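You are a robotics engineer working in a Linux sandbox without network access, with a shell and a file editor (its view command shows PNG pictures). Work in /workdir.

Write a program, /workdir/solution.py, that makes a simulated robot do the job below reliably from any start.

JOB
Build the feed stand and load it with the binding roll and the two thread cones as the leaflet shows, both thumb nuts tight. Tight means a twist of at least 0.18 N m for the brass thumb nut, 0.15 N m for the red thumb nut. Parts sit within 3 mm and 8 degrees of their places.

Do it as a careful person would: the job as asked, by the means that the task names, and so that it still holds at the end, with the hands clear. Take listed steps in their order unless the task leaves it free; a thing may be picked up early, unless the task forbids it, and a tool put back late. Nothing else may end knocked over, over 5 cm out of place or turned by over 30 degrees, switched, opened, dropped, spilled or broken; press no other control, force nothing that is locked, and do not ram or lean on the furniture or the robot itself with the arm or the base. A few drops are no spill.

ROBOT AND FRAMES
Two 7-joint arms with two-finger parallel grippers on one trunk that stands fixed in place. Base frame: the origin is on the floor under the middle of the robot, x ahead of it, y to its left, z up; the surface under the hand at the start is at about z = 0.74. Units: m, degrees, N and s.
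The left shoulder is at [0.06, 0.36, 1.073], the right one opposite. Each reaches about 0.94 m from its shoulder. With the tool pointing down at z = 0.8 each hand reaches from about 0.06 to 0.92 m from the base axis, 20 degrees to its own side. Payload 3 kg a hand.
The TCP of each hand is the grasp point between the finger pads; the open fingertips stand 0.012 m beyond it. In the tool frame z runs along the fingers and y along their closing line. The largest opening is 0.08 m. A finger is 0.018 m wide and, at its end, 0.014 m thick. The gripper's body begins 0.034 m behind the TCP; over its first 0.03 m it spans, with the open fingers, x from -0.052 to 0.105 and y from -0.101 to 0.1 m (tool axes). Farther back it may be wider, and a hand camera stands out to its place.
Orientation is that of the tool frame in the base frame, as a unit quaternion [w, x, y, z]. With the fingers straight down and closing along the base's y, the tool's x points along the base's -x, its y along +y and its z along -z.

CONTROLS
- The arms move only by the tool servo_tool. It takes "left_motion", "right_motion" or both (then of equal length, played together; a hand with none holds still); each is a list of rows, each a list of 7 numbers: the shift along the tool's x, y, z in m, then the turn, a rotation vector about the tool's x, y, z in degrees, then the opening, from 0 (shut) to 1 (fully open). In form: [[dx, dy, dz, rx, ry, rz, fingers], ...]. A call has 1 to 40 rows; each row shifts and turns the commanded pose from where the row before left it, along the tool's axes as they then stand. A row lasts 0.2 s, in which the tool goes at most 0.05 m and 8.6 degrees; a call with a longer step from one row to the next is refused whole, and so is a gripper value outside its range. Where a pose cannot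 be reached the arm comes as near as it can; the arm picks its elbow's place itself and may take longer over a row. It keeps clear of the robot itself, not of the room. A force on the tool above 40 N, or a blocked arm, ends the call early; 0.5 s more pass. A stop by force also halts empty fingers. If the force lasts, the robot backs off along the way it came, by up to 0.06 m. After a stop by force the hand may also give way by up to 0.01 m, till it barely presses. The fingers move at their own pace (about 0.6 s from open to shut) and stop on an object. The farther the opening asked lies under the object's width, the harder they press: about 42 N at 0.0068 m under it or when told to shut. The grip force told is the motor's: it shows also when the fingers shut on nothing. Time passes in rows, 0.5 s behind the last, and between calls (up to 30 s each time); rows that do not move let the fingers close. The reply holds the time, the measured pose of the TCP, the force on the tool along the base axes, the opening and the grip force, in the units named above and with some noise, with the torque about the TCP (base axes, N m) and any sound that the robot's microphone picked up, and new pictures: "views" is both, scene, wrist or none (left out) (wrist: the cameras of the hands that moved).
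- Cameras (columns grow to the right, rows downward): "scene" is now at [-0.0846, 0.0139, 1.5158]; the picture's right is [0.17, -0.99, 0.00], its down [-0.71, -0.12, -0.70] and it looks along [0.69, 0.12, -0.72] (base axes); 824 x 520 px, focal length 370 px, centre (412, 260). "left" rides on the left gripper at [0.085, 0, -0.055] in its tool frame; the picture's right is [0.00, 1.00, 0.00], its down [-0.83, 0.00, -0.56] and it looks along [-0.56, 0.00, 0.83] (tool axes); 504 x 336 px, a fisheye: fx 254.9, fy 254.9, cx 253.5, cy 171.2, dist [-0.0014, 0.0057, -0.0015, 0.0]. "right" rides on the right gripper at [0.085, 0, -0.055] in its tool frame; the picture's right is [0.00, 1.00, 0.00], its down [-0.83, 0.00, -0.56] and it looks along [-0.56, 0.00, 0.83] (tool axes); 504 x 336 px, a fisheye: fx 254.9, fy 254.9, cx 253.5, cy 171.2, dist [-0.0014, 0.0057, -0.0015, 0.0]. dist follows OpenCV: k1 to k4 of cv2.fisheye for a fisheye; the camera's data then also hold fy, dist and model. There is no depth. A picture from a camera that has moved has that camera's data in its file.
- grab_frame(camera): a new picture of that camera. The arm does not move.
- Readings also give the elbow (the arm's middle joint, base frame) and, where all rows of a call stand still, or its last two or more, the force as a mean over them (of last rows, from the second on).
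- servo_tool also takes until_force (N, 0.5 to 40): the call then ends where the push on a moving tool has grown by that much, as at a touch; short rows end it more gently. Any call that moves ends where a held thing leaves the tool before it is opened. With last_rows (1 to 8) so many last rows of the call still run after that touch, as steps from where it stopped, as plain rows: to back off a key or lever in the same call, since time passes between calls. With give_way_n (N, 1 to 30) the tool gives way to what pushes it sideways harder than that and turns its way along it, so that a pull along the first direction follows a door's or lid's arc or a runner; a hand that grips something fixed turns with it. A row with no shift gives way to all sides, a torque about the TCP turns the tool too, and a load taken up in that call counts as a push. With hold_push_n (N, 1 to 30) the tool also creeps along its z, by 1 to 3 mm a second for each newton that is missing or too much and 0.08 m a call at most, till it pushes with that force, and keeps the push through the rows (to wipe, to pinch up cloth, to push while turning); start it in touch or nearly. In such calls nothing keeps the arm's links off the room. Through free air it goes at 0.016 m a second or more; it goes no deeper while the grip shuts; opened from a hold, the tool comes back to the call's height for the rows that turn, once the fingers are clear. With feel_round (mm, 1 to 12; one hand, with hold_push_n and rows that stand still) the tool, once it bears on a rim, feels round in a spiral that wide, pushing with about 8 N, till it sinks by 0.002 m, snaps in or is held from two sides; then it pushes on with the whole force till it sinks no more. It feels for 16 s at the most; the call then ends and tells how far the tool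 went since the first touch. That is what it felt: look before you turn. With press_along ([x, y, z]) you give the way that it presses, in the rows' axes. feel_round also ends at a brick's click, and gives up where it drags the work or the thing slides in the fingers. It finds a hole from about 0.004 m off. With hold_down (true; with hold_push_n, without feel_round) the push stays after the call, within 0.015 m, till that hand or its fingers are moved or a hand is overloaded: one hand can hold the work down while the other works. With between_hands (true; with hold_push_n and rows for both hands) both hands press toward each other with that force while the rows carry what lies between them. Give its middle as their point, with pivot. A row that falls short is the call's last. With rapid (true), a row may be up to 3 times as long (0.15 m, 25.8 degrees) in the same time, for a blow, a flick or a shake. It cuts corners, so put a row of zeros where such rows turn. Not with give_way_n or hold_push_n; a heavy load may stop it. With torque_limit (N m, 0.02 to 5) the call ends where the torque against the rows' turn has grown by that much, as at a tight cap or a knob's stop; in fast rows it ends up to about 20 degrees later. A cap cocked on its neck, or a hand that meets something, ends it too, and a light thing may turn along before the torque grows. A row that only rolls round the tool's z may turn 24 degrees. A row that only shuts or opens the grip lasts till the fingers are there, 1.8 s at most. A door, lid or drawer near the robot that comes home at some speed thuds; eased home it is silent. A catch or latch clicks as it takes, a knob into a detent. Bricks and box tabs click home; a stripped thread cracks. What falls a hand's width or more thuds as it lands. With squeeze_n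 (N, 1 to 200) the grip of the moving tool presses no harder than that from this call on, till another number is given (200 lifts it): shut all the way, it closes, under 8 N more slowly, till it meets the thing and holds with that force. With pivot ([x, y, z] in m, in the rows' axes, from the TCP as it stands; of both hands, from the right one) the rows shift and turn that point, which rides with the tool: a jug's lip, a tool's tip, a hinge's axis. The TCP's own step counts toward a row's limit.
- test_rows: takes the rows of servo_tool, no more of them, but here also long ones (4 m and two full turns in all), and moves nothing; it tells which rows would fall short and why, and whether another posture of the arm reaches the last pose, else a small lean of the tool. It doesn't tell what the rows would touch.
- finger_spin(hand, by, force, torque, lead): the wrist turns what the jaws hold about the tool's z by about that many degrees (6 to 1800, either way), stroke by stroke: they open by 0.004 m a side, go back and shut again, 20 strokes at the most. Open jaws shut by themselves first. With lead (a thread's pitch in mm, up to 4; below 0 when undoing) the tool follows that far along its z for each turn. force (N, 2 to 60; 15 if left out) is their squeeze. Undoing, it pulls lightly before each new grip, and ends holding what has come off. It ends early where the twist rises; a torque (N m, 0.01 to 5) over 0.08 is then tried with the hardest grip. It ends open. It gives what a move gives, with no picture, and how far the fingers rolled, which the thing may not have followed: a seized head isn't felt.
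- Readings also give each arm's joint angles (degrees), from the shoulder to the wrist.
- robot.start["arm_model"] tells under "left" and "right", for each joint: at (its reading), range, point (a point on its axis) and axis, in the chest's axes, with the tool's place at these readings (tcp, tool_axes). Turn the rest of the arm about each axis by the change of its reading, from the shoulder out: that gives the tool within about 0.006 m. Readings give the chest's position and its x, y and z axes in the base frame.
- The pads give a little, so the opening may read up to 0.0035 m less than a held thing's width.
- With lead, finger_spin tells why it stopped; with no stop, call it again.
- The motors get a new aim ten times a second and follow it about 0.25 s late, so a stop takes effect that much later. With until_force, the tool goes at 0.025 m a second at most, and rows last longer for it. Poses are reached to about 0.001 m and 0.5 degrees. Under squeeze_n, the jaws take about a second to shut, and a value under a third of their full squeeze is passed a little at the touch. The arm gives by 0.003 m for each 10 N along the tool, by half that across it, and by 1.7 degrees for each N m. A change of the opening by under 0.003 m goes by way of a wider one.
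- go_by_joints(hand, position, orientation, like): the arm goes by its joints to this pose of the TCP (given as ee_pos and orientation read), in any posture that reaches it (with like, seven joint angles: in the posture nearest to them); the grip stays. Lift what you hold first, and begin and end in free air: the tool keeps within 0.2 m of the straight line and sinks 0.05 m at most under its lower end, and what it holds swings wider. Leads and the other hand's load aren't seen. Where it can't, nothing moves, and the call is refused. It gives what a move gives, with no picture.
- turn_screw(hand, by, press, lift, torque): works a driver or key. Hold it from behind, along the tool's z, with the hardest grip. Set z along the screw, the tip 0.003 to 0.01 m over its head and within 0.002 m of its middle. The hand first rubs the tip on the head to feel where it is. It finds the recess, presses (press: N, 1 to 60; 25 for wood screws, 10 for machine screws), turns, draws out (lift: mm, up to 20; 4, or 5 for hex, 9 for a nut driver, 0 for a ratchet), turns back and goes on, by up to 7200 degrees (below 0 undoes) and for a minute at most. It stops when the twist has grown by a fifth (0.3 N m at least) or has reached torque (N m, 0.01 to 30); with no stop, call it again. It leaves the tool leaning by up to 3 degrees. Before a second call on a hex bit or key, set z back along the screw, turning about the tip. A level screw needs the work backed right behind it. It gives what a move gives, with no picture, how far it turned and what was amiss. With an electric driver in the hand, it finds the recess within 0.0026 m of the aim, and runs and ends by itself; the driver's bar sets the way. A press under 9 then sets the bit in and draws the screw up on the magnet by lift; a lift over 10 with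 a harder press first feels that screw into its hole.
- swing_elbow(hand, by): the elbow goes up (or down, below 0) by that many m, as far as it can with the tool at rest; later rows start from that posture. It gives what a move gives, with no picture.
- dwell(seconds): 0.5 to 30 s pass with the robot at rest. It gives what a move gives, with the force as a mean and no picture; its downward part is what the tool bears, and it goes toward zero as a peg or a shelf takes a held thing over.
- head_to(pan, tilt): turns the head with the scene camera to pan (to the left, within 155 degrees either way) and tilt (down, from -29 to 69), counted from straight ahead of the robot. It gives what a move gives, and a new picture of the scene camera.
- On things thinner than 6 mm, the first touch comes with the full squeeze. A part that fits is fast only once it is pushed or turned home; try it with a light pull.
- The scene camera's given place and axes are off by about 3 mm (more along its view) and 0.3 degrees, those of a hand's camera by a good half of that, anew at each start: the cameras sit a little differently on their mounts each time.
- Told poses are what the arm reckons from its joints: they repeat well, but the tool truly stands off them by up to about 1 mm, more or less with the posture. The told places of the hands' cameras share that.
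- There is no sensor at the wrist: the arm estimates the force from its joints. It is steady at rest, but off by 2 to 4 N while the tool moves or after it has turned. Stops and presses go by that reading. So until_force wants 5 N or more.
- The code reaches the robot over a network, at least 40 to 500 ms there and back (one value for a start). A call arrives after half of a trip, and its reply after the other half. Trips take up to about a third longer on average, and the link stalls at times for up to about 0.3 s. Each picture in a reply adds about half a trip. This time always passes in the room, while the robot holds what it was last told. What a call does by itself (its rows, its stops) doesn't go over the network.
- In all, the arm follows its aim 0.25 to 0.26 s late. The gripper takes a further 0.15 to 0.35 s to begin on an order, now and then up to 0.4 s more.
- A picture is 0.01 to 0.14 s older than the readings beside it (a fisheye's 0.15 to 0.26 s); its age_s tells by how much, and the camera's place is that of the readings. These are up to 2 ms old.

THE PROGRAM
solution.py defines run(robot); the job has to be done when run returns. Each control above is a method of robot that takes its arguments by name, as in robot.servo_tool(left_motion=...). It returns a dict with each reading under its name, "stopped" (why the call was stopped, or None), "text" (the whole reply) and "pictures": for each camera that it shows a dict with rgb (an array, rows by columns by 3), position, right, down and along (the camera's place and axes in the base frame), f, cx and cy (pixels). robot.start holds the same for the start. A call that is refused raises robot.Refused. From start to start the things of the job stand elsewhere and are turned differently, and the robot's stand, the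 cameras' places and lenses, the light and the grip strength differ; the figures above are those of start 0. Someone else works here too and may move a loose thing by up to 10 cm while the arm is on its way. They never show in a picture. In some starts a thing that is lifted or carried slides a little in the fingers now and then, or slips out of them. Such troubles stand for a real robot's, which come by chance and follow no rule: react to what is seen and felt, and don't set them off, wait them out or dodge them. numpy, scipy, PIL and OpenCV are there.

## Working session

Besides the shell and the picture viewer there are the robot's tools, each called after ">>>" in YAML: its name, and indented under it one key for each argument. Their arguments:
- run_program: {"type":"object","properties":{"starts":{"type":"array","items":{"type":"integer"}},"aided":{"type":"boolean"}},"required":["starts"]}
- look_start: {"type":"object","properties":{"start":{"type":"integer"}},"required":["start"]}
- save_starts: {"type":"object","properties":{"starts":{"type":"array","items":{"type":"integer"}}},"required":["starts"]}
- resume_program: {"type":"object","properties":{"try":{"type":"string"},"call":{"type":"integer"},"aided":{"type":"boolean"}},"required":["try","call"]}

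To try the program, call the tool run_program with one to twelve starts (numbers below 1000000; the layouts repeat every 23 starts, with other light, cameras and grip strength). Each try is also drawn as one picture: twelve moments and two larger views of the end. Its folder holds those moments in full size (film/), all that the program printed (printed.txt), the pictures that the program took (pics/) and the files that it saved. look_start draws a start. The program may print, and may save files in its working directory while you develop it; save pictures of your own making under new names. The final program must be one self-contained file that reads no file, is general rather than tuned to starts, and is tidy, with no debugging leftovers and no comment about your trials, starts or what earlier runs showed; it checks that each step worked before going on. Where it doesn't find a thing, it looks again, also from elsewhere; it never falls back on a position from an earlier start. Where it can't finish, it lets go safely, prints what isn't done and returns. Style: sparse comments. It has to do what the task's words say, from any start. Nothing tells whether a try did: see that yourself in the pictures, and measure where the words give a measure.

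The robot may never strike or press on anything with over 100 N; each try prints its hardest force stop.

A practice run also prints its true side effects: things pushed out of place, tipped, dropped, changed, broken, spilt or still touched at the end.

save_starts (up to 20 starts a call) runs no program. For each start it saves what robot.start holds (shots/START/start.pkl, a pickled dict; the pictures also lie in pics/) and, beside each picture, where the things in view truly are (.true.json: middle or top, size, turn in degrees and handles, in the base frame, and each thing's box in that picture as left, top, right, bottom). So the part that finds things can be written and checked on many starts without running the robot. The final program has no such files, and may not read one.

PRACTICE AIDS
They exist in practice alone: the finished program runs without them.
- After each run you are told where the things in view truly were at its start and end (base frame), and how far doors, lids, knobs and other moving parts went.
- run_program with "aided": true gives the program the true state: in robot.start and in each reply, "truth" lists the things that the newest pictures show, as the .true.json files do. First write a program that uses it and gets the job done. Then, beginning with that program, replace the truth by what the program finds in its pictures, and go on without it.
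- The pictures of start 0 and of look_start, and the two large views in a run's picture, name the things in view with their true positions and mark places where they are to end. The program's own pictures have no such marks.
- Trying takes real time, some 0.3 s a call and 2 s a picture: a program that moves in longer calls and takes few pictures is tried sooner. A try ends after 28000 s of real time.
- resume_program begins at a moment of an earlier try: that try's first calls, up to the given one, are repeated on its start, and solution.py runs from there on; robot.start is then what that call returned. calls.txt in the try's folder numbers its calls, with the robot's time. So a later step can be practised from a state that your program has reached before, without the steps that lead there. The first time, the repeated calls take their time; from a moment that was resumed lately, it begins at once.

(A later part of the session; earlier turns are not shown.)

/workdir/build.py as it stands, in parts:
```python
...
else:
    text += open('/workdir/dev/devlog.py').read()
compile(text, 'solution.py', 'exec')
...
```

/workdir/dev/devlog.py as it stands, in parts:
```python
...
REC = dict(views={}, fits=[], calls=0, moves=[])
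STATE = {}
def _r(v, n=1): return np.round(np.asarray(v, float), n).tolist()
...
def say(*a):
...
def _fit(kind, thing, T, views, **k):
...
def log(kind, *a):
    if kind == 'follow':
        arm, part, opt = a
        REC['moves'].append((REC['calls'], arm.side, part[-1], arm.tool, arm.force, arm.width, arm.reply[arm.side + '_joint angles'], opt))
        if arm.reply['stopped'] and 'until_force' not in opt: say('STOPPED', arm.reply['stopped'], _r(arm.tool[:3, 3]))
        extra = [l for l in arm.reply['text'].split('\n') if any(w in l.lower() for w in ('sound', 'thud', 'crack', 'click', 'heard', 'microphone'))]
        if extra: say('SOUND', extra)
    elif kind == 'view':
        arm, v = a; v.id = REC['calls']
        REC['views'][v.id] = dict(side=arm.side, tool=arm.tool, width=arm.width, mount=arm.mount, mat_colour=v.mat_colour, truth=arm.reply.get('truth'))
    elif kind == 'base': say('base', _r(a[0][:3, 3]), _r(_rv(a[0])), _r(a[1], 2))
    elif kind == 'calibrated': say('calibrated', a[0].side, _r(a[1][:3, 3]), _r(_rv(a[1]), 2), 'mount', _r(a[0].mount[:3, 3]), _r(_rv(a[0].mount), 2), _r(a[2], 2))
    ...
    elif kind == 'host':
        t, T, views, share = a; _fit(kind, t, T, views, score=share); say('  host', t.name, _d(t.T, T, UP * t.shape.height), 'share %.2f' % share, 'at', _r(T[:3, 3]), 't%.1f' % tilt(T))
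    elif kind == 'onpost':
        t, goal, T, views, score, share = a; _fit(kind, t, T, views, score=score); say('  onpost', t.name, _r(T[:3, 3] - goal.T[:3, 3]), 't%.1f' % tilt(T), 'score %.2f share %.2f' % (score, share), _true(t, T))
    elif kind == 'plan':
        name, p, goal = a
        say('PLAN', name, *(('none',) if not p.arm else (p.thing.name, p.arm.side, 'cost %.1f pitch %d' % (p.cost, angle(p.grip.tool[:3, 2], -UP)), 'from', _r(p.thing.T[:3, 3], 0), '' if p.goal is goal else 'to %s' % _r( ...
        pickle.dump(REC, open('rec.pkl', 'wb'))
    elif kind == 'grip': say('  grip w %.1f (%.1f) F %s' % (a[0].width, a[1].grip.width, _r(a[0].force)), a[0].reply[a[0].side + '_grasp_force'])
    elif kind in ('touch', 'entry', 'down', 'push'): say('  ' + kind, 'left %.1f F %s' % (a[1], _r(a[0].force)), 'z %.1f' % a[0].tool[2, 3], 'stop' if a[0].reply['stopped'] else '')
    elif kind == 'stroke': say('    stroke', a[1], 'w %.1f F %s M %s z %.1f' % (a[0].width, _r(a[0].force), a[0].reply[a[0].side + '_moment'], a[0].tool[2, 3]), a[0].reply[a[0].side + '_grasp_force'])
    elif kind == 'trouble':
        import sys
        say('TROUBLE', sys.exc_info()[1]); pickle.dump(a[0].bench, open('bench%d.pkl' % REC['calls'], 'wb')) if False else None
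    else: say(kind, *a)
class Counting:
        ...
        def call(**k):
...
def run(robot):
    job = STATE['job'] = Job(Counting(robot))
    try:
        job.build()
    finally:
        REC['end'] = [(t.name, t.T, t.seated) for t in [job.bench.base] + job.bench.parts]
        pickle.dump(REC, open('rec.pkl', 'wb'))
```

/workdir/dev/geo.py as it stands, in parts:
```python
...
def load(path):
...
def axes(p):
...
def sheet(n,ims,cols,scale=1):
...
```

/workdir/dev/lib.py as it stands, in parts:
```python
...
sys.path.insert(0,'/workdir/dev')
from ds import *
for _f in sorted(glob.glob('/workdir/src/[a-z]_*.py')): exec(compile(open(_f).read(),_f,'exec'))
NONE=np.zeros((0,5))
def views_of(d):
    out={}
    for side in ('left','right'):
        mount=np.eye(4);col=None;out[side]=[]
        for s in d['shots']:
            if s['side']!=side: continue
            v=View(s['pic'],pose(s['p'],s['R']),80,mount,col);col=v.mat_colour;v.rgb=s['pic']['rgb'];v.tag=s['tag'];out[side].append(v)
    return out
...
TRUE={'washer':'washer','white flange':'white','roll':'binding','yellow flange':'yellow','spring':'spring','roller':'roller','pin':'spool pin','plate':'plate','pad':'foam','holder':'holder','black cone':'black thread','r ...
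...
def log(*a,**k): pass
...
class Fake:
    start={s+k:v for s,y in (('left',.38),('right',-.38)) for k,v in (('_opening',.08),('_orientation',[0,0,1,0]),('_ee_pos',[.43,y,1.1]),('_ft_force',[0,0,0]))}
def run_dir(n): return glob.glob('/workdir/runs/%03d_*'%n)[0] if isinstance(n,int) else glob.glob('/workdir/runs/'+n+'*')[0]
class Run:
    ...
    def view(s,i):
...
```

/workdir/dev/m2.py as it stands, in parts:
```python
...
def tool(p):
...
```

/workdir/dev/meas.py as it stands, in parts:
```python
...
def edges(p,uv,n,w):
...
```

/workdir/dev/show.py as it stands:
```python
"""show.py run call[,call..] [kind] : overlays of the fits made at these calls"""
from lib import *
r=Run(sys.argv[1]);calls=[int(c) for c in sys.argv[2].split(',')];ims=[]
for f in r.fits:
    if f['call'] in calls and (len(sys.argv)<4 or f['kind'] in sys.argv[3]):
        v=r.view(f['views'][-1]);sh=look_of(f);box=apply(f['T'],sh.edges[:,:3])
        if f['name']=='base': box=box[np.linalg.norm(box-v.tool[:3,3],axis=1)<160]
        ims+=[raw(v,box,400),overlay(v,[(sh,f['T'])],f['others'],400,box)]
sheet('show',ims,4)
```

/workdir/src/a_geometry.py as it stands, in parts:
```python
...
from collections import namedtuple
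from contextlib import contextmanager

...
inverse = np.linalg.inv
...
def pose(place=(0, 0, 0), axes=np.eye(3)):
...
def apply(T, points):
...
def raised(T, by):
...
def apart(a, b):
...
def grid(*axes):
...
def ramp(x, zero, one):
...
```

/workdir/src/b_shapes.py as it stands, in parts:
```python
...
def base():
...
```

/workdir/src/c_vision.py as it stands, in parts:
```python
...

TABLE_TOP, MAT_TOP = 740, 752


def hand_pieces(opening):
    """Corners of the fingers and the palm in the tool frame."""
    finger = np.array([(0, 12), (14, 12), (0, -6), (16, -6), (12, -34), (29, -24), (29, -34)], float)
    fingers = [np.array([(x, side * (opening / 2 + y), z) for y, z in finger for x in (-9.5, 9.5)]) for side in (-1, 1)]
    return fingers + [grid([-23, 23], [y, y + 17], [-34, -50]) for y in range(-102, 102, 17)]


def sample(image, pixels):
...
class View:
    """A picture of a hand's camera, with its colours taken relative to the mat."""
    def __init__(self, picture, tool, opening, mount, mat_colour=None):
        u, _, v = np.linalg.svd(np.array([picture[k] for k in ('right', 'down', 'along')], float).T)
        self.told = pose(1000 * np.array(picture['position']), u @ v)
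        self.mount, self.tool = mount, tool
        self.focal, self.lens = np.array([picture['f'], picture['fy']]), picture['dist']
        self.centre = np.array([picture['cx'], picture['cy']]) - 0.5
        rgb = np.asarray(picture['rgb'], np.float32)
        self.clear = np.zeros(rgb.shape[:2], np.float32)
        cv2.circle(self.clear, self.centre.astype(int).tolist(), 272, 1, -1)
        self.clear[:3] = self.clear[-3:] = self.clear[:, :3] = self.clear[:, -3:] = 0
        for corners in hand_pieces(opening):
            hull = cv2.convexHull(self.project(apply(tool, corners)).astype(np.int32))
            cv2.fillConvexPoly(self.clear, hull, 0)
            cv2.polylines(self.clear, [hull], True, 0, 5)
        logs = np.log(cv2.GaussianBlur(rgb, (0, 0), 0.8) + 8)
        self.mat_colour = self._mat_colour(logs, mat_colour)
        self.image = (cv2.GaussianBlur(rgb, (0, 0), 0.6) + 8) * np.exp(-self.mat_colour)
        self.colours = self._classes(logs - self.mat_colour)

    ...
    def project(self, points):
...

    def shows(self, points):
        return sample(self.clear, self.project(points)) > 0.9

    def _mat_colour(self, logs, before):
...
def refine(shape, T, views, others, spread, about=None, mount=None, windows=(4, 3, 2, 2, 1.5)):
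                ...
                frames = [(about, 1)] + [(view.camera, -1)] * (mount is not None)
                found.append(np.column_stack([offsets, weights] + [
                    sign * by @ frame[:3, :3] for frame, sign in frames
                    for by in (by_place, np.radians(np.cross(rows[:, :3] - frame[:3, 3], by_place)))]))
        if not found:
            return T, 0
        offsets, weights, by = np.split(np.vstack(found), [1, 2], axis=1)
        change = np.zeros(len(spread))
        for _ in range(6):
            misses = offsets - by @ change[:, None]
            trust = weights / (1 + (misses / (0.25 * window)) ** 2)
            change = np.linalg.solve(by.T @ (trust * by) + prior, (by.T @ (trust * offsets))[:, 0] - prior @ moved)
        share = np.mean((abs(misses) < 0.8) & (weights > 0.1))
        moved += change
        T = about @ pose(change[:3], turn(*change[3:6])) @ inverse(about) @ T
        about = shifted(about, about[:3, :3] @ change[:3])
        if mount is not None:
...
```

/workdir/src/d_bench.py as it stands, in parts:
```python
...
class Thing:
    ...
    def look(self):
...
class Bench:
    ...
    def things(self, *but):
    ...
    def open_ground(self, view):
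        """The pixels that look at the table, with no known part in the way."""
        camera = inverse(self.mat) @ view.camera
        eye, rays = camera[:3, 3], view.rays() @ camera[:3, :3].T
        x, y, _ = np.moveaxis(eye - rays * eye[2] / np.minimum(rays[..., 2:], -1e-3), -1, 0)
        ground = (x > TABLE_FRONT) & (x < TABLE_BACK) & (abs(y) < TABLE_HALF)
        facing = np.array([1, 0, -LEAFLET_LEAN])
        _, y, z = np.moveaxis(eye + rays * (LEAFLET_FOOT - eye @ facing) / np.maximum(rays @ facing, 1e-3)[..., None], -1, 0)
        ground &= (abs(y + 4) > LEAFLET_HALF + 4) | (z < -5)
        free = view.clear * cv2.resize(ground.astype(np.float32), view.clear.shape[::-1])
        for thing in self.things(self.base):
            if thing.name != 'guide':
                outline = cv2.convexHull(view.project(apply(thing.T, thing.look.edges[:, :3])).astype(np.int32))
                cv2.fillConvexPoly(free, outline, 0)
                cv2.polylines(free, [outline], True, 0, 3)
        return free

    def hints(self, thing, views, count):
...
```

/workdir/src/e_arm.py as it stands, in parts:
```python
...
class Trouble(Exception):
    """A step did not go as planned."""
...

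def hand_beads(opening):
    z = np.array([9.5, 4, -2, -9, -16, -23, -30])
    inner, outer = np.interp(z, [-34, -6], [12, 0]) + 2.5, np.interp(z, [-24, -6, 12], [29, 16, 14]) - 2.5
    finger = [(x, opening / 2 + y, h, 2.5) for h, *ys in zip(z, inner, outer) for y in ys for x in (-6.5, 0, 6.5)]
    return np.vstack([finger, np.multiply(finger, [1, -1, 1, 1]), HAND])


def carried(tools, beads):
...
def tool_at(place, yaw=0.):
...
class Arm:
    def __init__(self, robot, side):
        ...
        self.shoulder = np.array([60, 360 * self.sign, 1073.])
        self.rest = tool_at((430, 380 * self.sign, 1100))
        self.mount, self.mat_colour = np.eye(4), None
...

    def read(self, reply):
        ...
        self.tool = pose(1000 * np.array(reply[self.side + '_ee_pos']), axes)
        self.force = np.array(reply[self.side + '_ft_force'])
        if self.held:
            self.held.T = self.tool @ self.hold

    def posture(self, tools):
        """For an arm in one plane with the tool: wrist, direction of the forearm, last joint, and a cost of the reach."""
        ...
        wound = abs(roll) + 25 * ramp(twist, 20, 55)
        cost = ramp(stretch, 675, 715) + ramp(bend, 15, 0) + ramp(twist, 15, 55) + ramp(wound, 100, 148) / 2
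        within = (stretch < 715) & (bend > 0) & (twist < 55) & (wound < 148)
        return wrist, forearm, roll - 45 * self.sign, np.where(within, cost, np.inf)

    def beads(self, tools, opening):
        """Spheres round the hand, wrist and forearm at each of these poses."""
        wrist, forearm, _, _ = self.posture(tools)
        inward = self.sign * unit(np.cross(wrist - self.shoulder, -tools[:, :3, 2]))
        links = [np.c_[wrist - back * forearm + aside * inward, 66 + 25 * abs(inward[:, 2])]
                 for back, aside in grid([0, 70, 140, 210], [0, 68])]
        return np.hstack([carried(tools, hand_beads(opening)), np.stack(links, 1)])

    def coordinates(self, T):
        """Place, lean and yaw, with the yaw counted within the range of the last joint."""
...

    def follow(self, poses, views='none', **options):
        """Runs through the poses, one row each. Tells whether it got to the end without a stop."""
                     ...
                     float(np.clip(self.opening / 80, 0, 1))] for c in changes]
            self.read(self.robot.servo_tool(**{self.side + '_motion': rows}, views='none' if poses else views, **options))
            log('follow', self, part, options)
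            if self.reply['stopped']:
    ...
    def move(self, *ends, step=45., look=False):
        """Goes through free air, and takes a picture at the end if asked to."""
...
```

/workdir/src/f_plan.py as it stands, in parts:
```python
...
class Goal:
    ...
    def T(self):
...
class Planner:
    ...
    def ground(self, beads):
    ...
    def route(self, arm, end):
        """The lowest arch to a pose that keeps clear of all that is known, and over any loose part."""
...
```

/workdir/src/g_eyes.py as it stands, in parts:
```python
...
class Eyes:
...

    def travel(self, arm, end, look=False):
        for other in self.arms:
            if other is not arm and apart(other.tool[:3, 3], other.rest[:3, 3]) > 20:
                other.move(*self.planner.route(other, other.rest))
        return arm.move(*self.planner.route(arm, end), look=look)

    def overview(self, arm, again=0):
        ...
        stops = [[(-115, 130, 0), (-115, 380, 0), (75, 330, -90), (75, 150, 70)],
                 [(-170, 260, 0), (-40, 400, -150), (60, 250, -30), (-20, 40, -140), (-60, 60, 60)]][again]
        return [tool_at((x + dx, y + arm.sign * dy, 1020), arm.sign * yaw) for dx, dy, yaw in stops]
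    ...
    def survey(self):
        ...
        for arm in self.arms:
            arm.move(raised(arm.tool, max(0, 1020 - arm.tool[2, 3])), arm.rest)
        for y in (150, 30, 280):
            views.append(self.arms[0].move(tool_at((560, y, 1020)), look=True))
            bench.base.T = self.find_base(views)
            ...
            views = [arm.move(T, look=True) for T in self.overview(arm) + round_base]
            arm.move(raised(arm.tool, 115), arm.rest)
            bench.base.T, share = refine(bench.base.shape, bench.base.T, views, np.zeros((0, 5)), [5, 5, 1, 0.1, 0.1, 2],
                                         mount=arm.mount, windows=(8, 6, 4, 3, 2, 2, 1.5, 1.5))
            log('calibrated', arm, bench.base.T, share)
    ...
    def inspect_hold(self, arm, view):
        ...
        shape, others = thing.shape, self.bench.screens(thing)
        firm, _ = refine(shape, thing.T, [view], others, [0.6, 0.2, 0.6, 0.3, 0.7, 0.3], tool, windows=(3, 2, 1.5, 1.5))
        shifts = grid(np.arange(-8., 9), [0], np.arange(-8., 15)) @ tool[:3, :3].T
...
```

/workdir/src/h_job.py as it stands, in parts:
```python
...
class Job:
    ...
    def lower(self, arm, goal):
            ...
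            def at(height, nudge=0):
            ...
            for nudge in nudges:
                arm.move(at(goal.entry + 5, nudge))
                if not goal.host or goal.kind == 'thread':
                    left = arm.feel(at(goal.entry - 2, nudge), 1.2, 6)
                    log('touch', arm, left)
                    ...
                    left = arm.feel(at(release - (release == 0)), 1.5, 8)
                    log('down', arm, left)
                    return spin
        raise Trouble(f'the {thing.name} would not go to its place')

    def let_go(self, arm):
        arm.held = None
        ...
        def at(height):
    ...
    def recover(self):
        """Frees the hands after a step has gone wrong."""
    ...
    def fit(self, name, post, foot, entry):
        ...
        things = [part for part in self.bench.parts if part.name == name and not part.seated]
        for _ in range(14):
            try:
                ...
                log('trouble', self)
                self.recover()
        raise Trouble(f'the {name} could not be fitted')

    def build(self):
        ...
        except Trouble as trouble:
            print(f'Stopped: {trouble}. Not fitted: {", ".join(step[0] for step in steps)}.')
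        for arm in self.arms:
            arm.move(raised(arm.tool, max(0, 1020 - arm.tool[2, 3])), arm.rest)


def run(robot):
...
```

```bash
cd /workdir && python - <<'E'
import re
p='src/c_vision.py';s=open(p).read()
s=s.replace("""        self.told = pose(1000 * np.array(picture['position']), u @ v)
""","""        self.told = pose(tool[:3, 3] + u @ v @ CAMERA_FROM_TOOL, u @ v)
""")
s=s.replace("TABLE_TOP, MAT_TOP = 740, 752\n","TABLE_TOP, MAT_TOP = 740, 752\nCAMERA_FROM_TOOL = np.array([0, -39.2, -93.3])  # in the camera's axes\n")
open(p,'w').write(s)
p='dev/lib.py';s=open(p).read()
s=s.replace("v=View(s['pic'],pose(s['p'],s['R']),80,mount,col)","v=View(s['pic'],tool_of(s['pic']),80,mount,col)")
s=s.replace("def views_of(d):","""def tool_of(p):
    A=axes(p).T;N=np.array([[0,1,0],[-.8262,0,-.5634],[-.5634,0,.8262]]).T
    return pose(1000*np.array(p['position'])-A@CAMERA_FROM_TOOL,A@N.T)
def views_of(d):""").replace("from ds import *","from ds import *\nfrom geo import axes")
open(p,'w').write(s)
E
cd dev && OMP_NUM_THREADS=1 python t25.py
```

```text
6 [0.1, 0.07, 0.19, 0.17, 0.11, 0.08, 0.19, 0.14] [0.16 0.18 0.49 0.26]
4 [0.1, 0.06, 0.17, 0.16, 0.1, 0.07, 0.18, 0.13] [0.16 0.18 0.49 0.27]
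3 [0.1, 0.06, 0.16, 0.15, 0.1, 0.07, 0.17, 0.12] [0.16 0.18 0.49 0.27]
2 [0.1, 0.06, 0.15, 0.15, 0.1, 0.07, 0.17, 0.12] [0.16 0.18 0.49 0.27]
2 [0.1, 0.06, 0.15, 0.15, 0.1, 0.07, 0.17, 0.12] [0.16 0.18 0.49 0.26]
[[[9.0, -9.17, -4.0], [9.0, -8.98, 8.5]], [[7.0, -7.82, -6.0], [-7.0, -7.83, -6.0]], [[-9.0, -2.5, -5.43], [-9.0, -7.0, -5.55]], [[9.0, -2.0, 9.12], [9.0, -8.0, 9.23]], [[9.0, 9.43, -4.0], [9.0, 9.19, 8.5]], [[7.0, 8.07, -6.0], [-7.0, 8.09, -6.0]], [[-9.0, 2.5, -5.4], [-9.0, 7.0, -5.51]], [[9.0, 2.0, 9.18], [9.0, 8.0, 9.26]]]
[-0.1  0.1  0.1 -0.1 -0.1  0.1 -0.1  0.1  0.2  0.1 -0.1 -0.2 -0.   0.3
  0.1  0.1 -0.3  0.  -0.5  0.1 -0.4  0.1 -0.2  0.3  0.  -0.  -0.1  0.
 -0.2  0.2 -0.2 -0.1  0.2  0.3 -0.2  0.1 -0.1 -0.2  0.1 -0.   0.   0.
 -0.1  0.2  0.2  0.3]
los 0.32108317446695755 perp 0.4006323291333904
0 0 [-0.0, 0.0, -0.0, -0.1, 0.3, -0.0, -0.1, 0.2]
0 1 [-0.0, 0.0, -0.1, -0.1, -0.0, -0.0, -0.1, 0.2]
0 2 [-0.1, -0.0, 0.1, -0.1, -0.0, 0.0, -0.1, 0.2]
0 3 [-0.0, 0.0, 0.0, -0.1, 0.2, -0.1, -0.1, 0.1]
0 4 [-0.1, -0.0, 0.2, 0.1, -0.1, 0.1, -0.1, 0.0]
1 0 [0.1, 0.0, 0.0, -0.1, 0.1, -0.0, 0.1, 0.2]
1 1 [-0.1, 0.1, 0.4, 0.0, -0.0, 0.0, -0.2, 0.1]
1 2 [0.1, 0.1, -0.0, -0.0, 0.1, -0.0, 0.1, 0.1]
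1 3 [-0.0, 0.0, 0.0, -0.1, 0.0, 0.0, -0.2, -0.1]
1 4 [0.0, 0.0, 0.5, -0.9, 0.1, -0.0, -0.4, -0.0]
2 0 [-0.1, 0.0, 0.0, -0.1, 0.1, -0.1, -0.1, 0.1]
2 1 [-0.0, -0.1, 0.1, -0.0, -0.0, -0.1, -0.1, 0.1]
2 2 [-0.1, -0.0, 0.0, -0.1, -0.1, -0.0, -0.0, 0.0]
2 3 [-0.0, 0.0, 0.1, -0.1, 0.0, -0.1, -0.1, -0.0]
2 4 [-0.0, 0.0, 0.1, 0.0, -0.0, 0.2, -0.1, 0.1]
```

```bash
cd /workdir/dev && python - <<'E'
from lib import *
r=Run(20)
A={s:Arm(Fake,s) for s in ('left','right')}
for m in r.rec['moves'][:14]+r.rec['moves'][41:72]:
    c,side,cmd,got,F,w,j,opt=m
    if side=='left': print(c,side,cmd[:3,3].round(0),A[side].coordinates(cmd)[3:].round(0),'pred j7 %.0f'%A[side].posture(cmd[None])[2][0],j)
import pickle
st=pickle.load(open('/workdir/shots/5/start.pkl','rb'));print(st['arm_model']['left']);print([k for k in st])
E
```

```text
1 left [ 430.  380. 1100.] [ 0.  0. -0.] pred j7 -3 [1.1, -33.2, -3.6, 146.3, -2.1, 66.7, -1.1]
3 left [ 560.  150. 1020.] [ 0.  0. -0.] pred j7 23 [10.7, 2.5, 12.1, 123.6, -0.6, 54.0, 23.2]
4 left [ 583.  191. 1020.] [0. 0. 0.] pred j7 18 [8.2, 3.4, 9.8, 122.2, -0.7, 54.5, 18.3]
5 left [ 583.  441. 1020.] [0. 0. 0.] pred j7 -9 [-5.2, 0.3, -3.5, 126.2, 0.0, 53.5, -8.7]
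6 left [ 773.  391. 1020.] [  0.   0. -90.] pred j7 -93 [-7.8, 33.0, 7.0, 79.2, -3.9, 68.4, -90.2]
7 left [ 773.  211. 1020.] [ 0.  0. 70.] pred j7 82 [21.7, 36.2, -13.8, 75.0, 8.4, 69.6, 77.4]
8 left [698. 101. 990.] [ 0.  0. 58.] pred j7 80 [30.2, 29.1, -9.8, 90.1, 5.4, 61.1, 76.9]
9 left [698. 101. 905.] [ 0.  0. 58.] pred j7 80 [29.6, 35.3, -9.0, 93.2, 6.5, 52.1, 76.2]
10 left [698. 101. 905.] [  0.   0. -22.] pred j7 0 [17.8, 35.0, 5.1, 93.3, -4.0, 51.8, 2.6]
11 left [698. 101. 905.] [   0.    0. -102.] pred j7 -80 [7.2, 36.3, 17.7, 93.2, -13.2, 52.5, -72.6]
12 left [698. 101. 905.] [   0.    0. -182.] pred j7 -160 [-4.0, 39.5, 31.7, 92.5, -24.2, 55.0, -146.1]
13 left [ 430.  380. 1100.] [ 0.  0. -0.] pred j7 -3 [-28.4, -35.6, 21.9, 146.2, 14.0, 68.0, -15.8]
42 left [646.  92. 884.] [  -5.   27. -170.] pred j7 -147 [-11.4, 54.0, 45.6, 79.2, -19.2, 82.2, -136.0]
43 left [646.  92. 914.] [  -5.   27. -170.] pred j7 -146 [-11.7, 51.9, 46.6, 78.3, -18.0, 84.9, -135.9]
44 left [612. 103. 980.] [ 0.  0. 45.] pred j7 70 [14.1, 16.1, 11.6, 111.8, -4.2, 52.4, 72.7]
45 left [612. 103. 980.] [  0.   0. -45.] pred j7 -20 [1.8, 17.4, 24.8, 111.4, -9.1, 53.0, -13.8]
46 left [612. 103. 980.] [   0.    0. -155.] pred j7 -130 [-11.3, 20.2, 39.1, 111.0, -15.5, 54.1, -119.9]
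47 left [ 581.  190. 1020.] [ 0.  0. -0.] pred j7 18 [-4.5, 3.4, 22.9, 122.6, -1.7, 54.3, 19.3]
48 left [ 581.  440. 1020.] [0. 0. 0.] pred j7 -9 [-17.2, -0.2, 8.4, 126.6, 0.0, 53.5, -8.8]
49 left [ 771.  390. 1020.] [  0.   0. -90.] pred j7 -92 [-17.5, 33.4, 20.0, 80.4, -11.6, 68.2, -86.4]
50 left [ 771.  210. 1020.] [ 0.  0. 70.] pred j7 82 [13.9, 35.2, -2.7, 75.3, 1.5, 69.6, 81.1]
51 left [ 430.  380. 1100.] [ 0.  0. -0.] pred j7 -3 [6.2, -33.3, -8.2, 146.2, -5.0, 66.7, 1.4]
57 left [ 526.  320. 1020.] [0. 0. 0.] pred j7 5 [10.2, -10.1, -5.3, 138.0, -0.8, 52.3, 5.2]
58 left [ 656.  460. 1020.] [   0.    0. -150.] pred j7 -160 [0.8, 12.5, -11.0, 110.1, 2.8, 57.6, -161.3]
59 left [ 756.  310. 1020.] [  0.   0. -30.] pred j7 -26 [20.3, 30.4, -20.4, 85.2, 10.8, 66.2, -32.0]
60 left [ 676.  100. 1020.] [   0.    0. -140.] pred j7 -117 [22.9, 23.2, -0.2, 94.2, 0.2, 62.7, -117.4]
61 left [ 636.  120. 1020.] [ 0.  0. 60.] pred j7 83 [45.1, 16.8, -24.5, 105.8, 7.9, 58.8, 77.6]
62 left [ 430.  380. 1100.] [ 0.  0. -0.] pred j7 -3 [33.6, -36.0, -30.7, 144.8, -18.6, 68.3, 17.9]
63 left [612. 103. 980.] [ 0.  0. 45.] pred j7 70 [42.9, 16.7, -19.0, 111.5, 6.7, 52.7, 65.7]
64 left [612. 103. 980.] [  0.   0. -45.] pred j7 -20 [34.1, 16.1, -9.7, 111.3, 3.2, 53.0, -22.0]
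65 left [612. 103. 980.] [   0.    0. -155.] pred j7 -130 [23.3, 15.9, 1.8, 111.5, -0.7, 52.6, -129.7]
66 left [ 581.  190. 1020.] [ 0.  0. -0.] pred j7 18 [27.6, 3.3, -9.8, 122.5, 1.0, 54.4, 17.5]
67 left [ 581.  440. 1020.] [0. 0. 0.] pred j7 -9 [13.0, -0.3, -21.7, 126.6, -0.5, 53.8, -8.5]
68 left [ 771.  390. 1020.] [  0.   0. -90.] pred j7 -92 [6.8, 32.2, -12.2, 80.9, 7.0, 67.4, -96.3]
69 left [ 771.  210. 1020.] [ 0.  0. 70.] pred j7 82 [36.1, 40.4, -35.1, 74.1, 23.0, 72.6, 70.8]
70 left [ 430.  380. 1100.] [ 0.  0. -0.] pred j7 -3 [37.3, -34.1, -33.8, 143.2, -19.9, 67.2, 20.8]
71 left [ 455.  364. 1091.] [ 0. -0.  4.] pred j7 4 [37.4, -34.1, -33.8, 143.2, -19.9, 67.2, 20.8]
72 left [ 455.  364. 1121.] [ 0. -0.  4.] pred j7 4 [37.1, -35.1, -32.0, 139.8, -18.9, 71.7, 20.6]
{'at': [8.41, 12.22, 4.4, 109.5, -1.1, 58.33, 13.3], 'range': [[-164.0, 164.0], [-99.0, 99.0], [-164.0, 164.0], [6.0, 174.0], [-164.0, 164.0], [-33.0, 179.0], [-209.0, 119.0]], 'point': [[0.06, 0.36, 0.0], [0.06, 0.36, 0.0], [0.1262, 0.3502, 0.3088], [0.2048, 0.3322, 0.2914], [0.5653, 0.2486, 0.16], [0.5653, 0.2486, 0.16], [0.6509, 0.2284, 0.0529]], 'axis': [[0.0, 0.0, -1.0], [0.1463, 0.9892, 0.0], [-0.2094, 0.031, -0.9774], [0.2201, 0.9753, -0.0163], [-0.8282, 0.1956, 0.5252], [0.2299, 0.9732, 0.0001], [0.0002, -0.0001, 1.0]], 'slides': [False, False, False, False, False, False, False], 'tcp': [0.6509, 0.2284, -0.0471], 'tool_axes': [[-1.0, -0.0001, 0.0002], [-0.0001, 1.0, 0.0001], [-0.0002, 0.0001, -1.0]]}
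['stopped', 'text', 'time_s', 'left_ee_pos', 'left_orientation', 'left_ft_force', 'left_moment', 'left_opening', 'left_grasp_force', 'left_joint angles', 'left_elbow', 'right_ee_pos', 'right_orientation', 'right_ft_force', 'right_moment', 'right_opening', 'right_grasp_force', 'right_joint angles', 'right_elbow', 'chest position', 'chest axes', 'head pan, tilt', 'pictures', 'arm_model']
```

```bash
cd /workdir && ls runs/020_start5/film; sed -n 55,66p runs/020_start5/calls.txt | cut -c1-200; python - <<'E'
import sys;sys.path.insert(0,'dev')
from lib import *
fs=sorted(glob.glob('runs/020_start5/film/*.png'))
ims=[np.array(Image.open(f).convert('RGB')) for f in (fs[0],fs[-1])];print(ims[0].shape)
sheet('show',ims,2)
E
```

```text
00_0s.png
01_23s.png
02_62s.png
03_104s.png
04_134s.png
05_172s.png
06_237s.png
07_314s.png
08_407s.png
09_503s.png
10_664s.png
11_787s.png
55 205.0 s servo_tool
56 213.1 s servo_tool
57 215.4 s servo_tool
58 220.9 s servo_tool
59 225.6 s servo_tool
60 230.1 s servo_tool
61 237.0 s servo_tool
62 246.6 s servo_tool
63 249.7 s servo_tool
64 253.8 s servo_tool
65 258.3 s servo_tool
66 267.8 s servo_tool
(400, 640, 3)
```

View /workdir/pics/show.png

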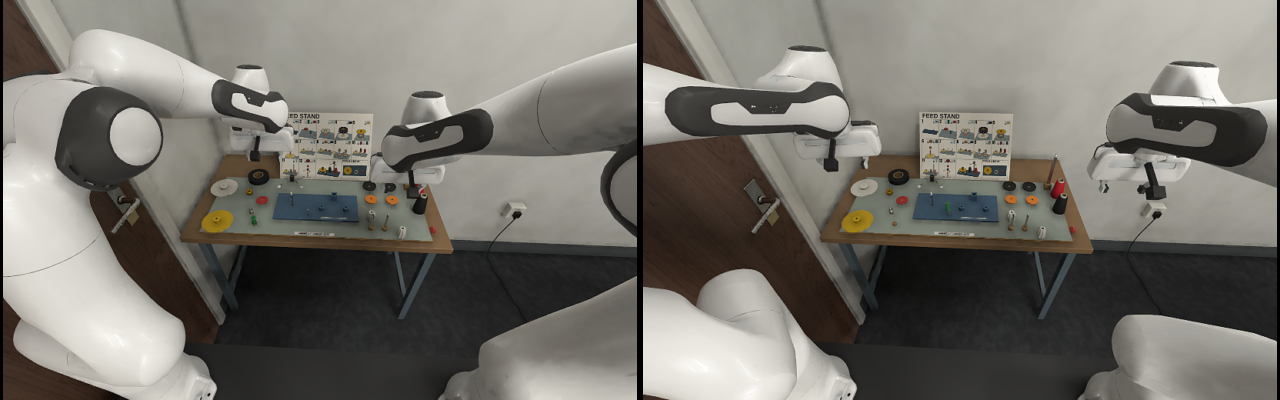

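```bash
cd /workdir && python - <<'E'
def sub(p,*pairs):
    s=open(p).read()
    for a,b in pairs:
        assert s.count(a)==1,(p,a,s.count(a))
        s=s.replace(a,b)
    open(p,'w').write(s)
open('dev/edit.py','w').write('''def sub(p,*pairs):
    p='/workdir/'+p;s=open(p).read()
    for a,b in pairs:
        assert s.count(a)==1,(p,a,s.count(a))
        s=s.replace(a,b)
    open(p,'w').write(s)
''')
sub('src/c_vision.py',
("""    fingers = [np.array([(x, side * (opening / 2 + y), z) for y, z in finger for x in (-9.5, 9.5)]) for side in (-1, 1)]
    return fingers + [grid([-23, 23], [y, y + 17], [-34, -50]) for y in range(-102, 102, 17)]
""","""    fingers = [np.array([(x, side * (opening / 2 + y), z) for y, z in finger for x in (-9.5, 9.5)]) for side in (-1, 1)]
    return fingers, [grid([-23, 23], [y, y + 17], [-34, -50]) for y in range(-102, 102, 17)]
"""),
("self.mount, self.tool = mount, tool\n","self.mount, self.tool, self.opening = mount, tool, opening\n"),
("""        self.clear = np.zeros(rgb.shape[:2], np.float32)
        cv2.circle(self.clear, self.centre.astype(int).tolist(), 272, 1, -1)
        self.clear[:3] = self.clear[-3:] = self.clear[:, :3] = self.clear[:, -3:] = 0
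        for corners in hand_pieces(opening):
            hull = cv2.convexHull(self.project(apply(tool, corners)).astype(np.int32))
            cv2.fillConvexPoly(self.clear, hull, 0)
            cv2.polylines(self.clear, [hull], True, 0, 5)
""","""        lit = cv2.circle(np.zeros(rgb.shape[:2], np.float32), self.centre.astype(int).tolist(), 272, 1, -1)
        lit[:3] = lit[-3:] = lit[:, :3] = lit[:, -3:] = 0
        fingers, palm = hand_pieces(opening)
        self.field = self.without(lit, [apply(tool, corners) for corners in palm], 5)
        self.clear = self.without(self.field, [apply(tool, corners) for corners in fingers], 5)
"""),
("""    def shows(self, points):
        return sample(self.clear, self.project(points)) > 0.9
""","""    def without(self, mask, bodies, border):
        mask = mask.copy()
        for corners in bodies:
            hull = cv2.convexHull(self.project(corners).astype(np.int32))
            cv2.fillConvexPoly(mask, hull, 0)
            cv2.polylines(mask, [hull], True, 0, border)
        return mask

    def shows(self, points):
        pixels, (x, y, z) = self.project(points), apply(inverse(self.tool), points).T
        before_fingers = (z < 30) & ((x > 10) | (abs(y) < self.opening / 2 - 1))
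        return np.where(before_fingers, sample(self.field, pixels), sample(self.clear, pixels)) > 0.9
"""))
sub('src/d_bench.py',
("""        free = view.clear * cv2.resize(ground.astype(np.float32), view.clear.shape[::-1])
        for thing in self.things(self.base):
            if thing.name != 'guide':
                outline = cv2.convexHull(view.project(apply(thing.T, thing.look.edges[:, :3])).astype(np.int32))
                cv2.fillConvexPoly(free, outline, 0)
                cv2.polylines(free, [outline], True, 0, 3)
        return free
""","""        known = [apply(thing.T, thing.look.edges[:, :3]) for thing in self.things(self.base) if thing.name != 'guide']
        return view.without(view.clear * cv2.resize(ground.astype(np.float32), view.clear.shape[::-1]), known, 3)
"""))
sub('src/e_arm.py',
("self.rest = tool_at((430, 380 * self.sign, 1100))","self.rest = tool_at((590, 370 * self.sign, 1120))"),
("""        self.force = np.array(reply[self.side + '_ft_force'])
""","""        self.force, self.joints = np.array(reply[self.side + '_ft_force']), reply[self.side + '_joint angles']
"""),
("""        cost = ramp(stretch, 675, 715) + ramp(bend, 15, 0) + ramp(twist, 15, 55) + ramp(wound, 100, 148) / 2
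        within = (stretch < 715) & (bend > 0) & (twist < 55) & (wound < 148)
""","""        over = -self.sign * tools[:, 1, 3]
        cost = (ramp(stretch, 675, 715) + ramp(bend, 15, 0) + ramp(twist, 15, 55) + ramp(wound, 100, 148) / 2
                + ramp(over, 120, 260))
        within = (stretch < 715) & (bend > 0) & (twist < 55) & (wound < 148) & (over < 260)
"""),
('''        """Spheres round the hand, wrist and forearm at each of these poses."""
        wrist, forearm, _, _ = self.posture(tools)
''','''        """Spheres round the hand, wrist, forearm and elbow at each of these poses. Rolling the hand swings the elbow."""
        wrist, forearm, roll, _ = self.posture(tools)
'''),
("""        return np.hstack([carried(tools, hand_beads(opening)), np.stack(links, 1)])
""","""        elbow = wrist - 384 * forearm
        elbow[:, 1] -= 0.003 * (elbow[:, 0] - self.shoulder[0]) * roll
        links.append(np.c_[elbow, np.full(len(tools), 115)])
        return np.hstack([carried(tools, hand_beads(opening)), np.stack(links, 1)])
"""),
("""            self.read(self.robot.servo_tool(**{self.side + '_motion': rows}, views='none' if poses else views, **options))
""","""            self.call('servo_tool', **{self.side + '_motion': rows}, views='none' if poses else views, **options)
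"""),
("""    def follow(self, poses""","""    def call(self, control, **arguments):
        try:
            self.read(getattr(self.robot, control)(**arguments))
        except self.robot.Refused as reason:
            raise Trouble(f'the {self.side} arm refused a move: {reason}')

    def swivelled(self):
        \"\"\"Whether the elbow has drifted round from where the last joint's angle would have it.\"\"\"
        return abs(self.joints[2] + 0.18 * self.joints[6] - REST_JOINTS[2]) > 12

    def unswivel(self):
        self.call('go_by_joints', hand=self.side, position=list(self.rest[:3, 3] / 1000), orientation=[0, 0, 1, 0],
                  like=REST_JOINTS)
        log('follow', self, [self.rest], {})

    def follow(self, poses"""),
("def hand_beads(opening):","REST_JOINTS = [7, 2, -8, 114, 0, 64, -1]\n\n\ndef hand_beads(opening):"))
s=open('src/e_arm.py').read().replace("[56])])\n\n\nREST_JOINTS","[56])])\nREST_JOINTS");open('src/e_arm.py','w').write(s)
sub('src/g_eyes.py',
("""    def travel(self, arm, end, look=False):
        for other in self.arms:
            if other is not arm and apart(other.tool[:3, 3], other.rest[:3, 3]) > 20:
                other.move(*self.planner.route(other, other.rest))
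""","""    def park(self, arm):
        if np.linalg.norm(arm.tool[:3, 3] - arm.rest[:3, 3]) > 20:
            arm.move(*self.planner.route(arm, arm.rest))
        if arm.swivelled():
            arm.unswivel()

    def travel(self, arm, end, look=False):
        for other in self.arms:
            if other is not arm or (not arm.held and arm.swivelled() and apart(arm.tool[:3, 3], end[:3, 3]) > 100):
                self.park(other)
"""),
("""                 [(-170, 260, 0), (-40, 400, -150), (60, 250, -30), (-20, 40, -140), (-60, 60, 60)]][again]""",
"""                 [(-130, 260, 0), (-20, 380, 70), (60, 250, -30), (-20, 40, -140), (-60, 60, 60)]][again]"""),
("""            arm.move(raised(arm.tool, max(0, 1020 - arm.tool[2, 3])), arm.rest)
        for y""","""            arm.move(raised(arm.tool, max(0, 1020 - arm.tool[2, 3])), arm.rest)
            arm.unswivel()
        for y"""),
("""            arm.move(raised(arm.tool, 115), arm.rest)
""","""            arm.move(raised(arm.tool, 115), arm.rest)
            self.park(arm)
"""),
("[0.6, 0.2, 0.6, 0.3, 0.7, 0.3], tool, windows","[0.6, 0.3, 0.6, 0.3, 0.7, 0.3], tool, windows"))
sub('src/h_job.py',
("""                arm.move(at(goal.entry + 5, nudge))
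""","""                arm.move(at(goal.entry + 5, nudge))
                log('aim', arm, goal)
"""),
("""                    log('down', arm, left)
                    return spin
""","""                    log('down', arm, left)
                    if left < 4:
                        return spin
                    break
"""),
("""            print(f'Stopped: {trouble}. Not fitted: {", ".join(step[0] for step in steps)}.')
        for arm in self.arms:
            arm.move(raised(arm.tool, max(0, 1020 - arm.tool[2, 3])), arm.rest)
""","""            print(f'Stopped: {trouble}. Not fitted: {", ".join(step[0] for step in steps)}.')
        for arm in self.arms:
            with suppress(Trouble):
                arm.move(raised(arm.tool, max(0, 1020 - arm.tool[2, 3])), arm.rest)
"""),
("for _ in range(14):","for _ in range(6):"),
("""                self.recover()
""","""                with suppress(Trouble):
                    self.recover()
"""))
sub('src/a_geometry.py',("import contextmanager","import contextmanager, suppress"))
sub('dev/devlog.py',
("""    elif kind == 'grip':""","""    elif kind == 'aim':
        arm, goal = a; t = arm.held
        if 'truth' in STATE['robot'].start and t.name in TRUE and goal.host:
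            r = STATE['robot'].grab_frame(camera=arm.side); REC['calls'] += 1
            v = View(r['pictures'][arm.side], arm.tool, arm.width, arm.mount, arm.mat_colour); v.id = REC['calls']
            REC['views'][v.id] = dict(side=arm.side, tool=arm.tool, width=arm.width, mount=arm.mount, mat_colour=v.mat_colour, truth=r.get('truth'))
            _fit('aim', t, t.T, [v], goal=goal.T)
            L = [q for q in r.get('truth') or [] if TRUE[t.name] in q['name']]
            if L:
                q = min(L, key=lambda q: np.linalg.norm(t.middle - 1000 * np.array(q['centre'])))
                b = STATE['job'].bench.base.T; nominal = np.array([695, 60 + 50 * round((b[1, 3] - 60) / 50), 0]) + apply(inverse(b), goal.T[:3, 3])
                e = (1000 * np.array(q['centre']) - nominal) * [1, 1, 0]
                say('  AIM', t.name, 'true miss', _r(e[:2], 2), 'tool', _r((e @ arm.tool[:3, :3])[:2], 2), 'believed', _r((t.middle - goal.T[:3, 3])[:2], 2), 'tilt', q['tilt'])
    elif kind == 'grip':"""),
("job = STATE['job'] = Job(Counting(robot))","STATE['robot'] = robot; job = STATE['job'] = Job(Counting(robot))"),
("arm.reply[arm.side + '_joint angles'], opt))","arm.reply[arm.side + '_joint angles'], opt, arm.reply[arm.side + '_elbow']))"))
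sub('dev/lib.py',("('_ft_force',[0,0,0]))","('_ft_force',[0,0,0]),('_joint angles',[0]*7))"))
E
python build.py; sed -n 1,40p dev/t19.py
```

```text
1629 lines
from lib import *
import time
class Fake:
    start={s+k:v for s,y in (('left',.38),('right',-.38)) for k,v in (('_opening',.08),('_orientation',[0,0,1,0]),('_ee_pos',[.43,y,1.1]),('_ft_force',[0,0,0]))}
def goals(b):
    on=lambda at,z,e,kind='post': Goal(b.base,pose((*at,z)),e-z,kind)
    yield 'roller',on(ROLLER_PIN,12,47)
    yield 'washer',on(SPINDLE,12,86)
    yield 'white flange',on(SPINDLE,16,86)
    yield 'roll',on(SPINDLE,31,86,'hub')
    yield 'yellow flange',on(SPINDLE,44,86)
    yield 'spring',on(SPINDLE,61,86)
    yield 'brass nut',on(SPINDLE,78.3,78.3,'thread')
    for s in SOCKETS: yield 'pin',on(s,12,29.6)
    for n,z in (('plate',30),('pad',33),('holder',41)):
        for s in SOCKETS: yield n,on(s,z,96)
    yield 'black cone',on(SOCKETS[0],41,96)
    yield 'red cone',on(SOCKETS[1],41,96)
    yield 'mast',on(MAST_SOCKET,12,42)
    yield 'guide',on(MAST_SOCKET,161,180)
    yield 'red nut',on(MAST_SOCKET,183,183,'thread')
for k in map(int,sys.argv[1:]):
    b=bench_of(k);arms=[Arm(Fake,s) for s in ('left','right')];P=Planner(b,arms);t0=time.time();out=[]
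    for name,goal in goals(b):
        for it in range(8):
            cands=[t for t in b.parts if t.name==name and not t.seated]
            plan=P.next_move(cands,goal)
            if not plan.arm:
                pickle.dump((b,goal),open('/tmp/stuck%d.pkl'%k,'wb'))
                out.append('**%s NONE**'%name);t=cands[0];t.T=goal.T;t.seated=True;t.standing=False;break
            t=plan.thing;c,turns,h=P.placing(plan.arm,t,plan.grip.tool,plan.grip.width,plan.goal)
            pitch=angle(plan.grip.tool[:3,2],-UP)
            if plan.cost>2.5 or plan.goal is not goal or len(sys.argv)==2: out.append('%s:%s%s c%.1f p%d h%d'%(t.name,plan.arm.side[0],'' if plan.goal is goal else '>'+plan.goal.kind+str(plan.goal.T[:2,3].round().astype(int).tolist()),plan.cost,pitch,h))
            if t.standing: b.stands.append(Thing(STANDS[t.name],t.T));t.standing=False
            t.T=plan.goal.T@turns
            if plan.goal is goal:
                t.seated=True
                if name=='roll': t.T=raised(goal.T,-12)
                break
    print(k,'%ds'%(time.time()-t0),' | '.join(out),flush=True)
```

>>> run_program:
  starts: [5,6]
  aided: true

```text
start 5: the program ran to its end; ended at 504 s after 206 calls; force stops 1, the hardest at 40 N; side effects: none; picture: runs/021_start5/film.png
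truly, at the start (base frame, m): red felt washer middle [0.72, 0.292, 0.763], turned -90.0 degrees; white reel flange middle [0.804, 0.483, 0.759], turned 92.0 degrees; small binding roll middle [0.875, 0.341, 0.764], turned 8.0 degrees; yellow reel flange middle [0.601, 0.445, 0.76], turned -132.0 degrees; brake spring middle [0.653, 0.322, 0.769], turned -90.0 degrees; green guide roller middle [0.593, 0.295, 0.776], turned -90.0 degrees; spool pin middle [0.593, -0.155, 0.794], turned -90.0 degrees; spool plate middle [0.835, -0.168, 0.765], turned -90.0 degrees; orange foam pad middle [0.747, -0.168, 0.765], turned -90.0 degrees; cone holder middle [0.567, -0.264, 0.772], turned -157.0 degrees; small black thread cone middle [0.698, -0.357, 0.797], turned -143.0 degrees; spool pin middle [0.593, -0.207, 0.794], turned -90.0 degrees; spool plate middle [0.835, -0.256, 0.765], turned -90.0 degrees; orange foam pad middle [0.747, -0.256, 0.765], turned -90.0 degrees; cone holder middle [0.644, -0.158, 0.772], turned 37.0 degrees; small red thread cone middle [0.79, -0.368, 0.797], turned -110.0 degrees
truly, at the end (base frame, m): white reel flange middle [0.696, 0.16, 0.775], turned -35.0 degrees; small binding roll middle [0.696, 0.159, 0.783], turned -82.0 degrees; yellow reel flange middle [0.695, 0.16, 0.804], turned -133.0 degrees; brake spring middle [0.829, 0.326, 0.759], turned -55.0 degrees; green guide roller middle [0.639, 0.09, 0.779], turned 170.0 degrees; spool pin middle [0.593, -0.155, 0.794], turned -90.0 degrees; spool plate middle [0.835, -0.168, 0.765], turned -90.0 degrees; orange foam pad middle [0.747, -0.168, 0.765], turned -90.0 degrees; cone holder middle [0.567, -0.264, 0.772], turned -157.0 degrees; small black thread cone middle [0.698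, -0.357, 0.797], turned -143.0 degrees; spool pin middle [0.593, -0.207, 0.794], turned -90.0 degrees; spool plate middle [0.835, -0.256, 0.765], turned -90.0 degrees; orange foam pad middle [0.747, -0.256, 0.765], turned -90.0 degrees; cone holder middle [0.644, -0.158, 0.772], turned 37.0 degrees; small red thread cone middle [0.79, -0.368, 0.797], turned -110.0 degrees; square mast middle [0.845, -0.338, 0.842], turned -90.0 degrees
Trying again: the roll would not go to its place.
Trying again: the spring would not go to its place.
Trying again: there is no way to take the spring.
Trying again: there is no way to take the spring.
Stopped: the spring could not be fitted. Not fitted: spring, brass nut, pin, pin, plate, plate, pad, pad, holder, holder, black cone, red cone, mast, guide, red nut.

start 6: the program ran to its end; ended at 333 s after 148 calls; force stops 0; side effects: none; picture: runs/021_start6/film.png
truly, at the start (base frame, m): red felt washer middle [0.72, 0.242, 0.763], turned -90.0 degrees; white reel flange middle [0.753, 0.429, 0.759], turned 36.0 degrees; small binding roll middle [0.82, 0.248, 0.764], turned -90.0 degrees; yellow reel flange middle [0.59, 0.363, 0.76], turned 87.0 degrees; brake spring middle [0.653, 0.272, 0.769], turned -90.0 degrees; green guide roller middle [0.593, 0.245, 0.776], turned -90.0 degrees; spool pin middle [0.593, -0.205, 0.794], turned -90.0 degrees; spool plate middle [0.835, -0.218, 0.765], turned -90.0 degrees; orange foam pad middle [0.747, -0.218, 0.765], turned -90.0 degrees; cone holder middle [0.829, -0.005, 0.772], turned 48.0 degrees; small black thread cone middle [0.63, -0.427, 0.797], turned -50.0 degrees; spool pin middle [0.593, -0.257, 0.794], turned -90.0 degrees; spool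 plate middle [0.835, -0.306, 0.765], turned -90.0 degrees; orange foam pad middle [0.747, -0.306, 0.765], turned -90.0 degrees; cone holder middle [0.861, -0.466, 0.76], turned -137.0 degrees; small red thread cone middle [0.675, -0.239, 0.797], turned -82.0 degrees
truly, at the end (base frame, m): red felt washer middle [0.72, 0.242, 0.763], turned -90.0 degrees; white reel flange middle [0.753, 0.429, 0.759], turned 36.0 degrees; small binding roll middle [0.82, 0.248, 0.764], turned -90.0 degrees; yellow reel flange middle [0.59, 0.363, 0.76], turned 87.0 degrees; brake spring middle [0.653, 0.272, 0.769], turned -90.0 degrees; green guide roller middle [0.695, 0.319, 0.767], turned -16.0 degrees; spool pin middle [0.593, -0.205, 0.794], turned -90.0 degrees; spool plate middle [0.835, -0.218, 0.765], turned -90.0 degrees; orange foam pad middle [0.747, -0.218, 0.765], turned -90.0 degrees; cone holder middle [0.829, -0.005, 0.772], turned 48.0 degrees; small black thread cone middle [0.63, -0.427, 0.797], turned -50.0 degrees; spool pin middle [0.593, -0.257, 0.794], turned -90.0 degrees; spool plate middle [0.835, -0.306, 0.765], turned -90.0 degrees; orange foam pad middle [0.747, -0.306, 0.765], turned -90.0 degrees; cone holder middle [0.861, -0.466, 0.76], turned -137.0 degrees; small red thread cone middle [0.675, -0.239, 0.797], turned -82.0 degrees
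Trying again: the roller would not go to its place.
Trying again: there is no way to take the roller.
Stopped: the roller could not be fitted. Not fitted: roller, washer, white flange, roll, yellow flange, spring, brass nut, pin, pin, plate, plate, pad, pad, holder, holder, black cone, red cone, mast, guide, red nut.
```

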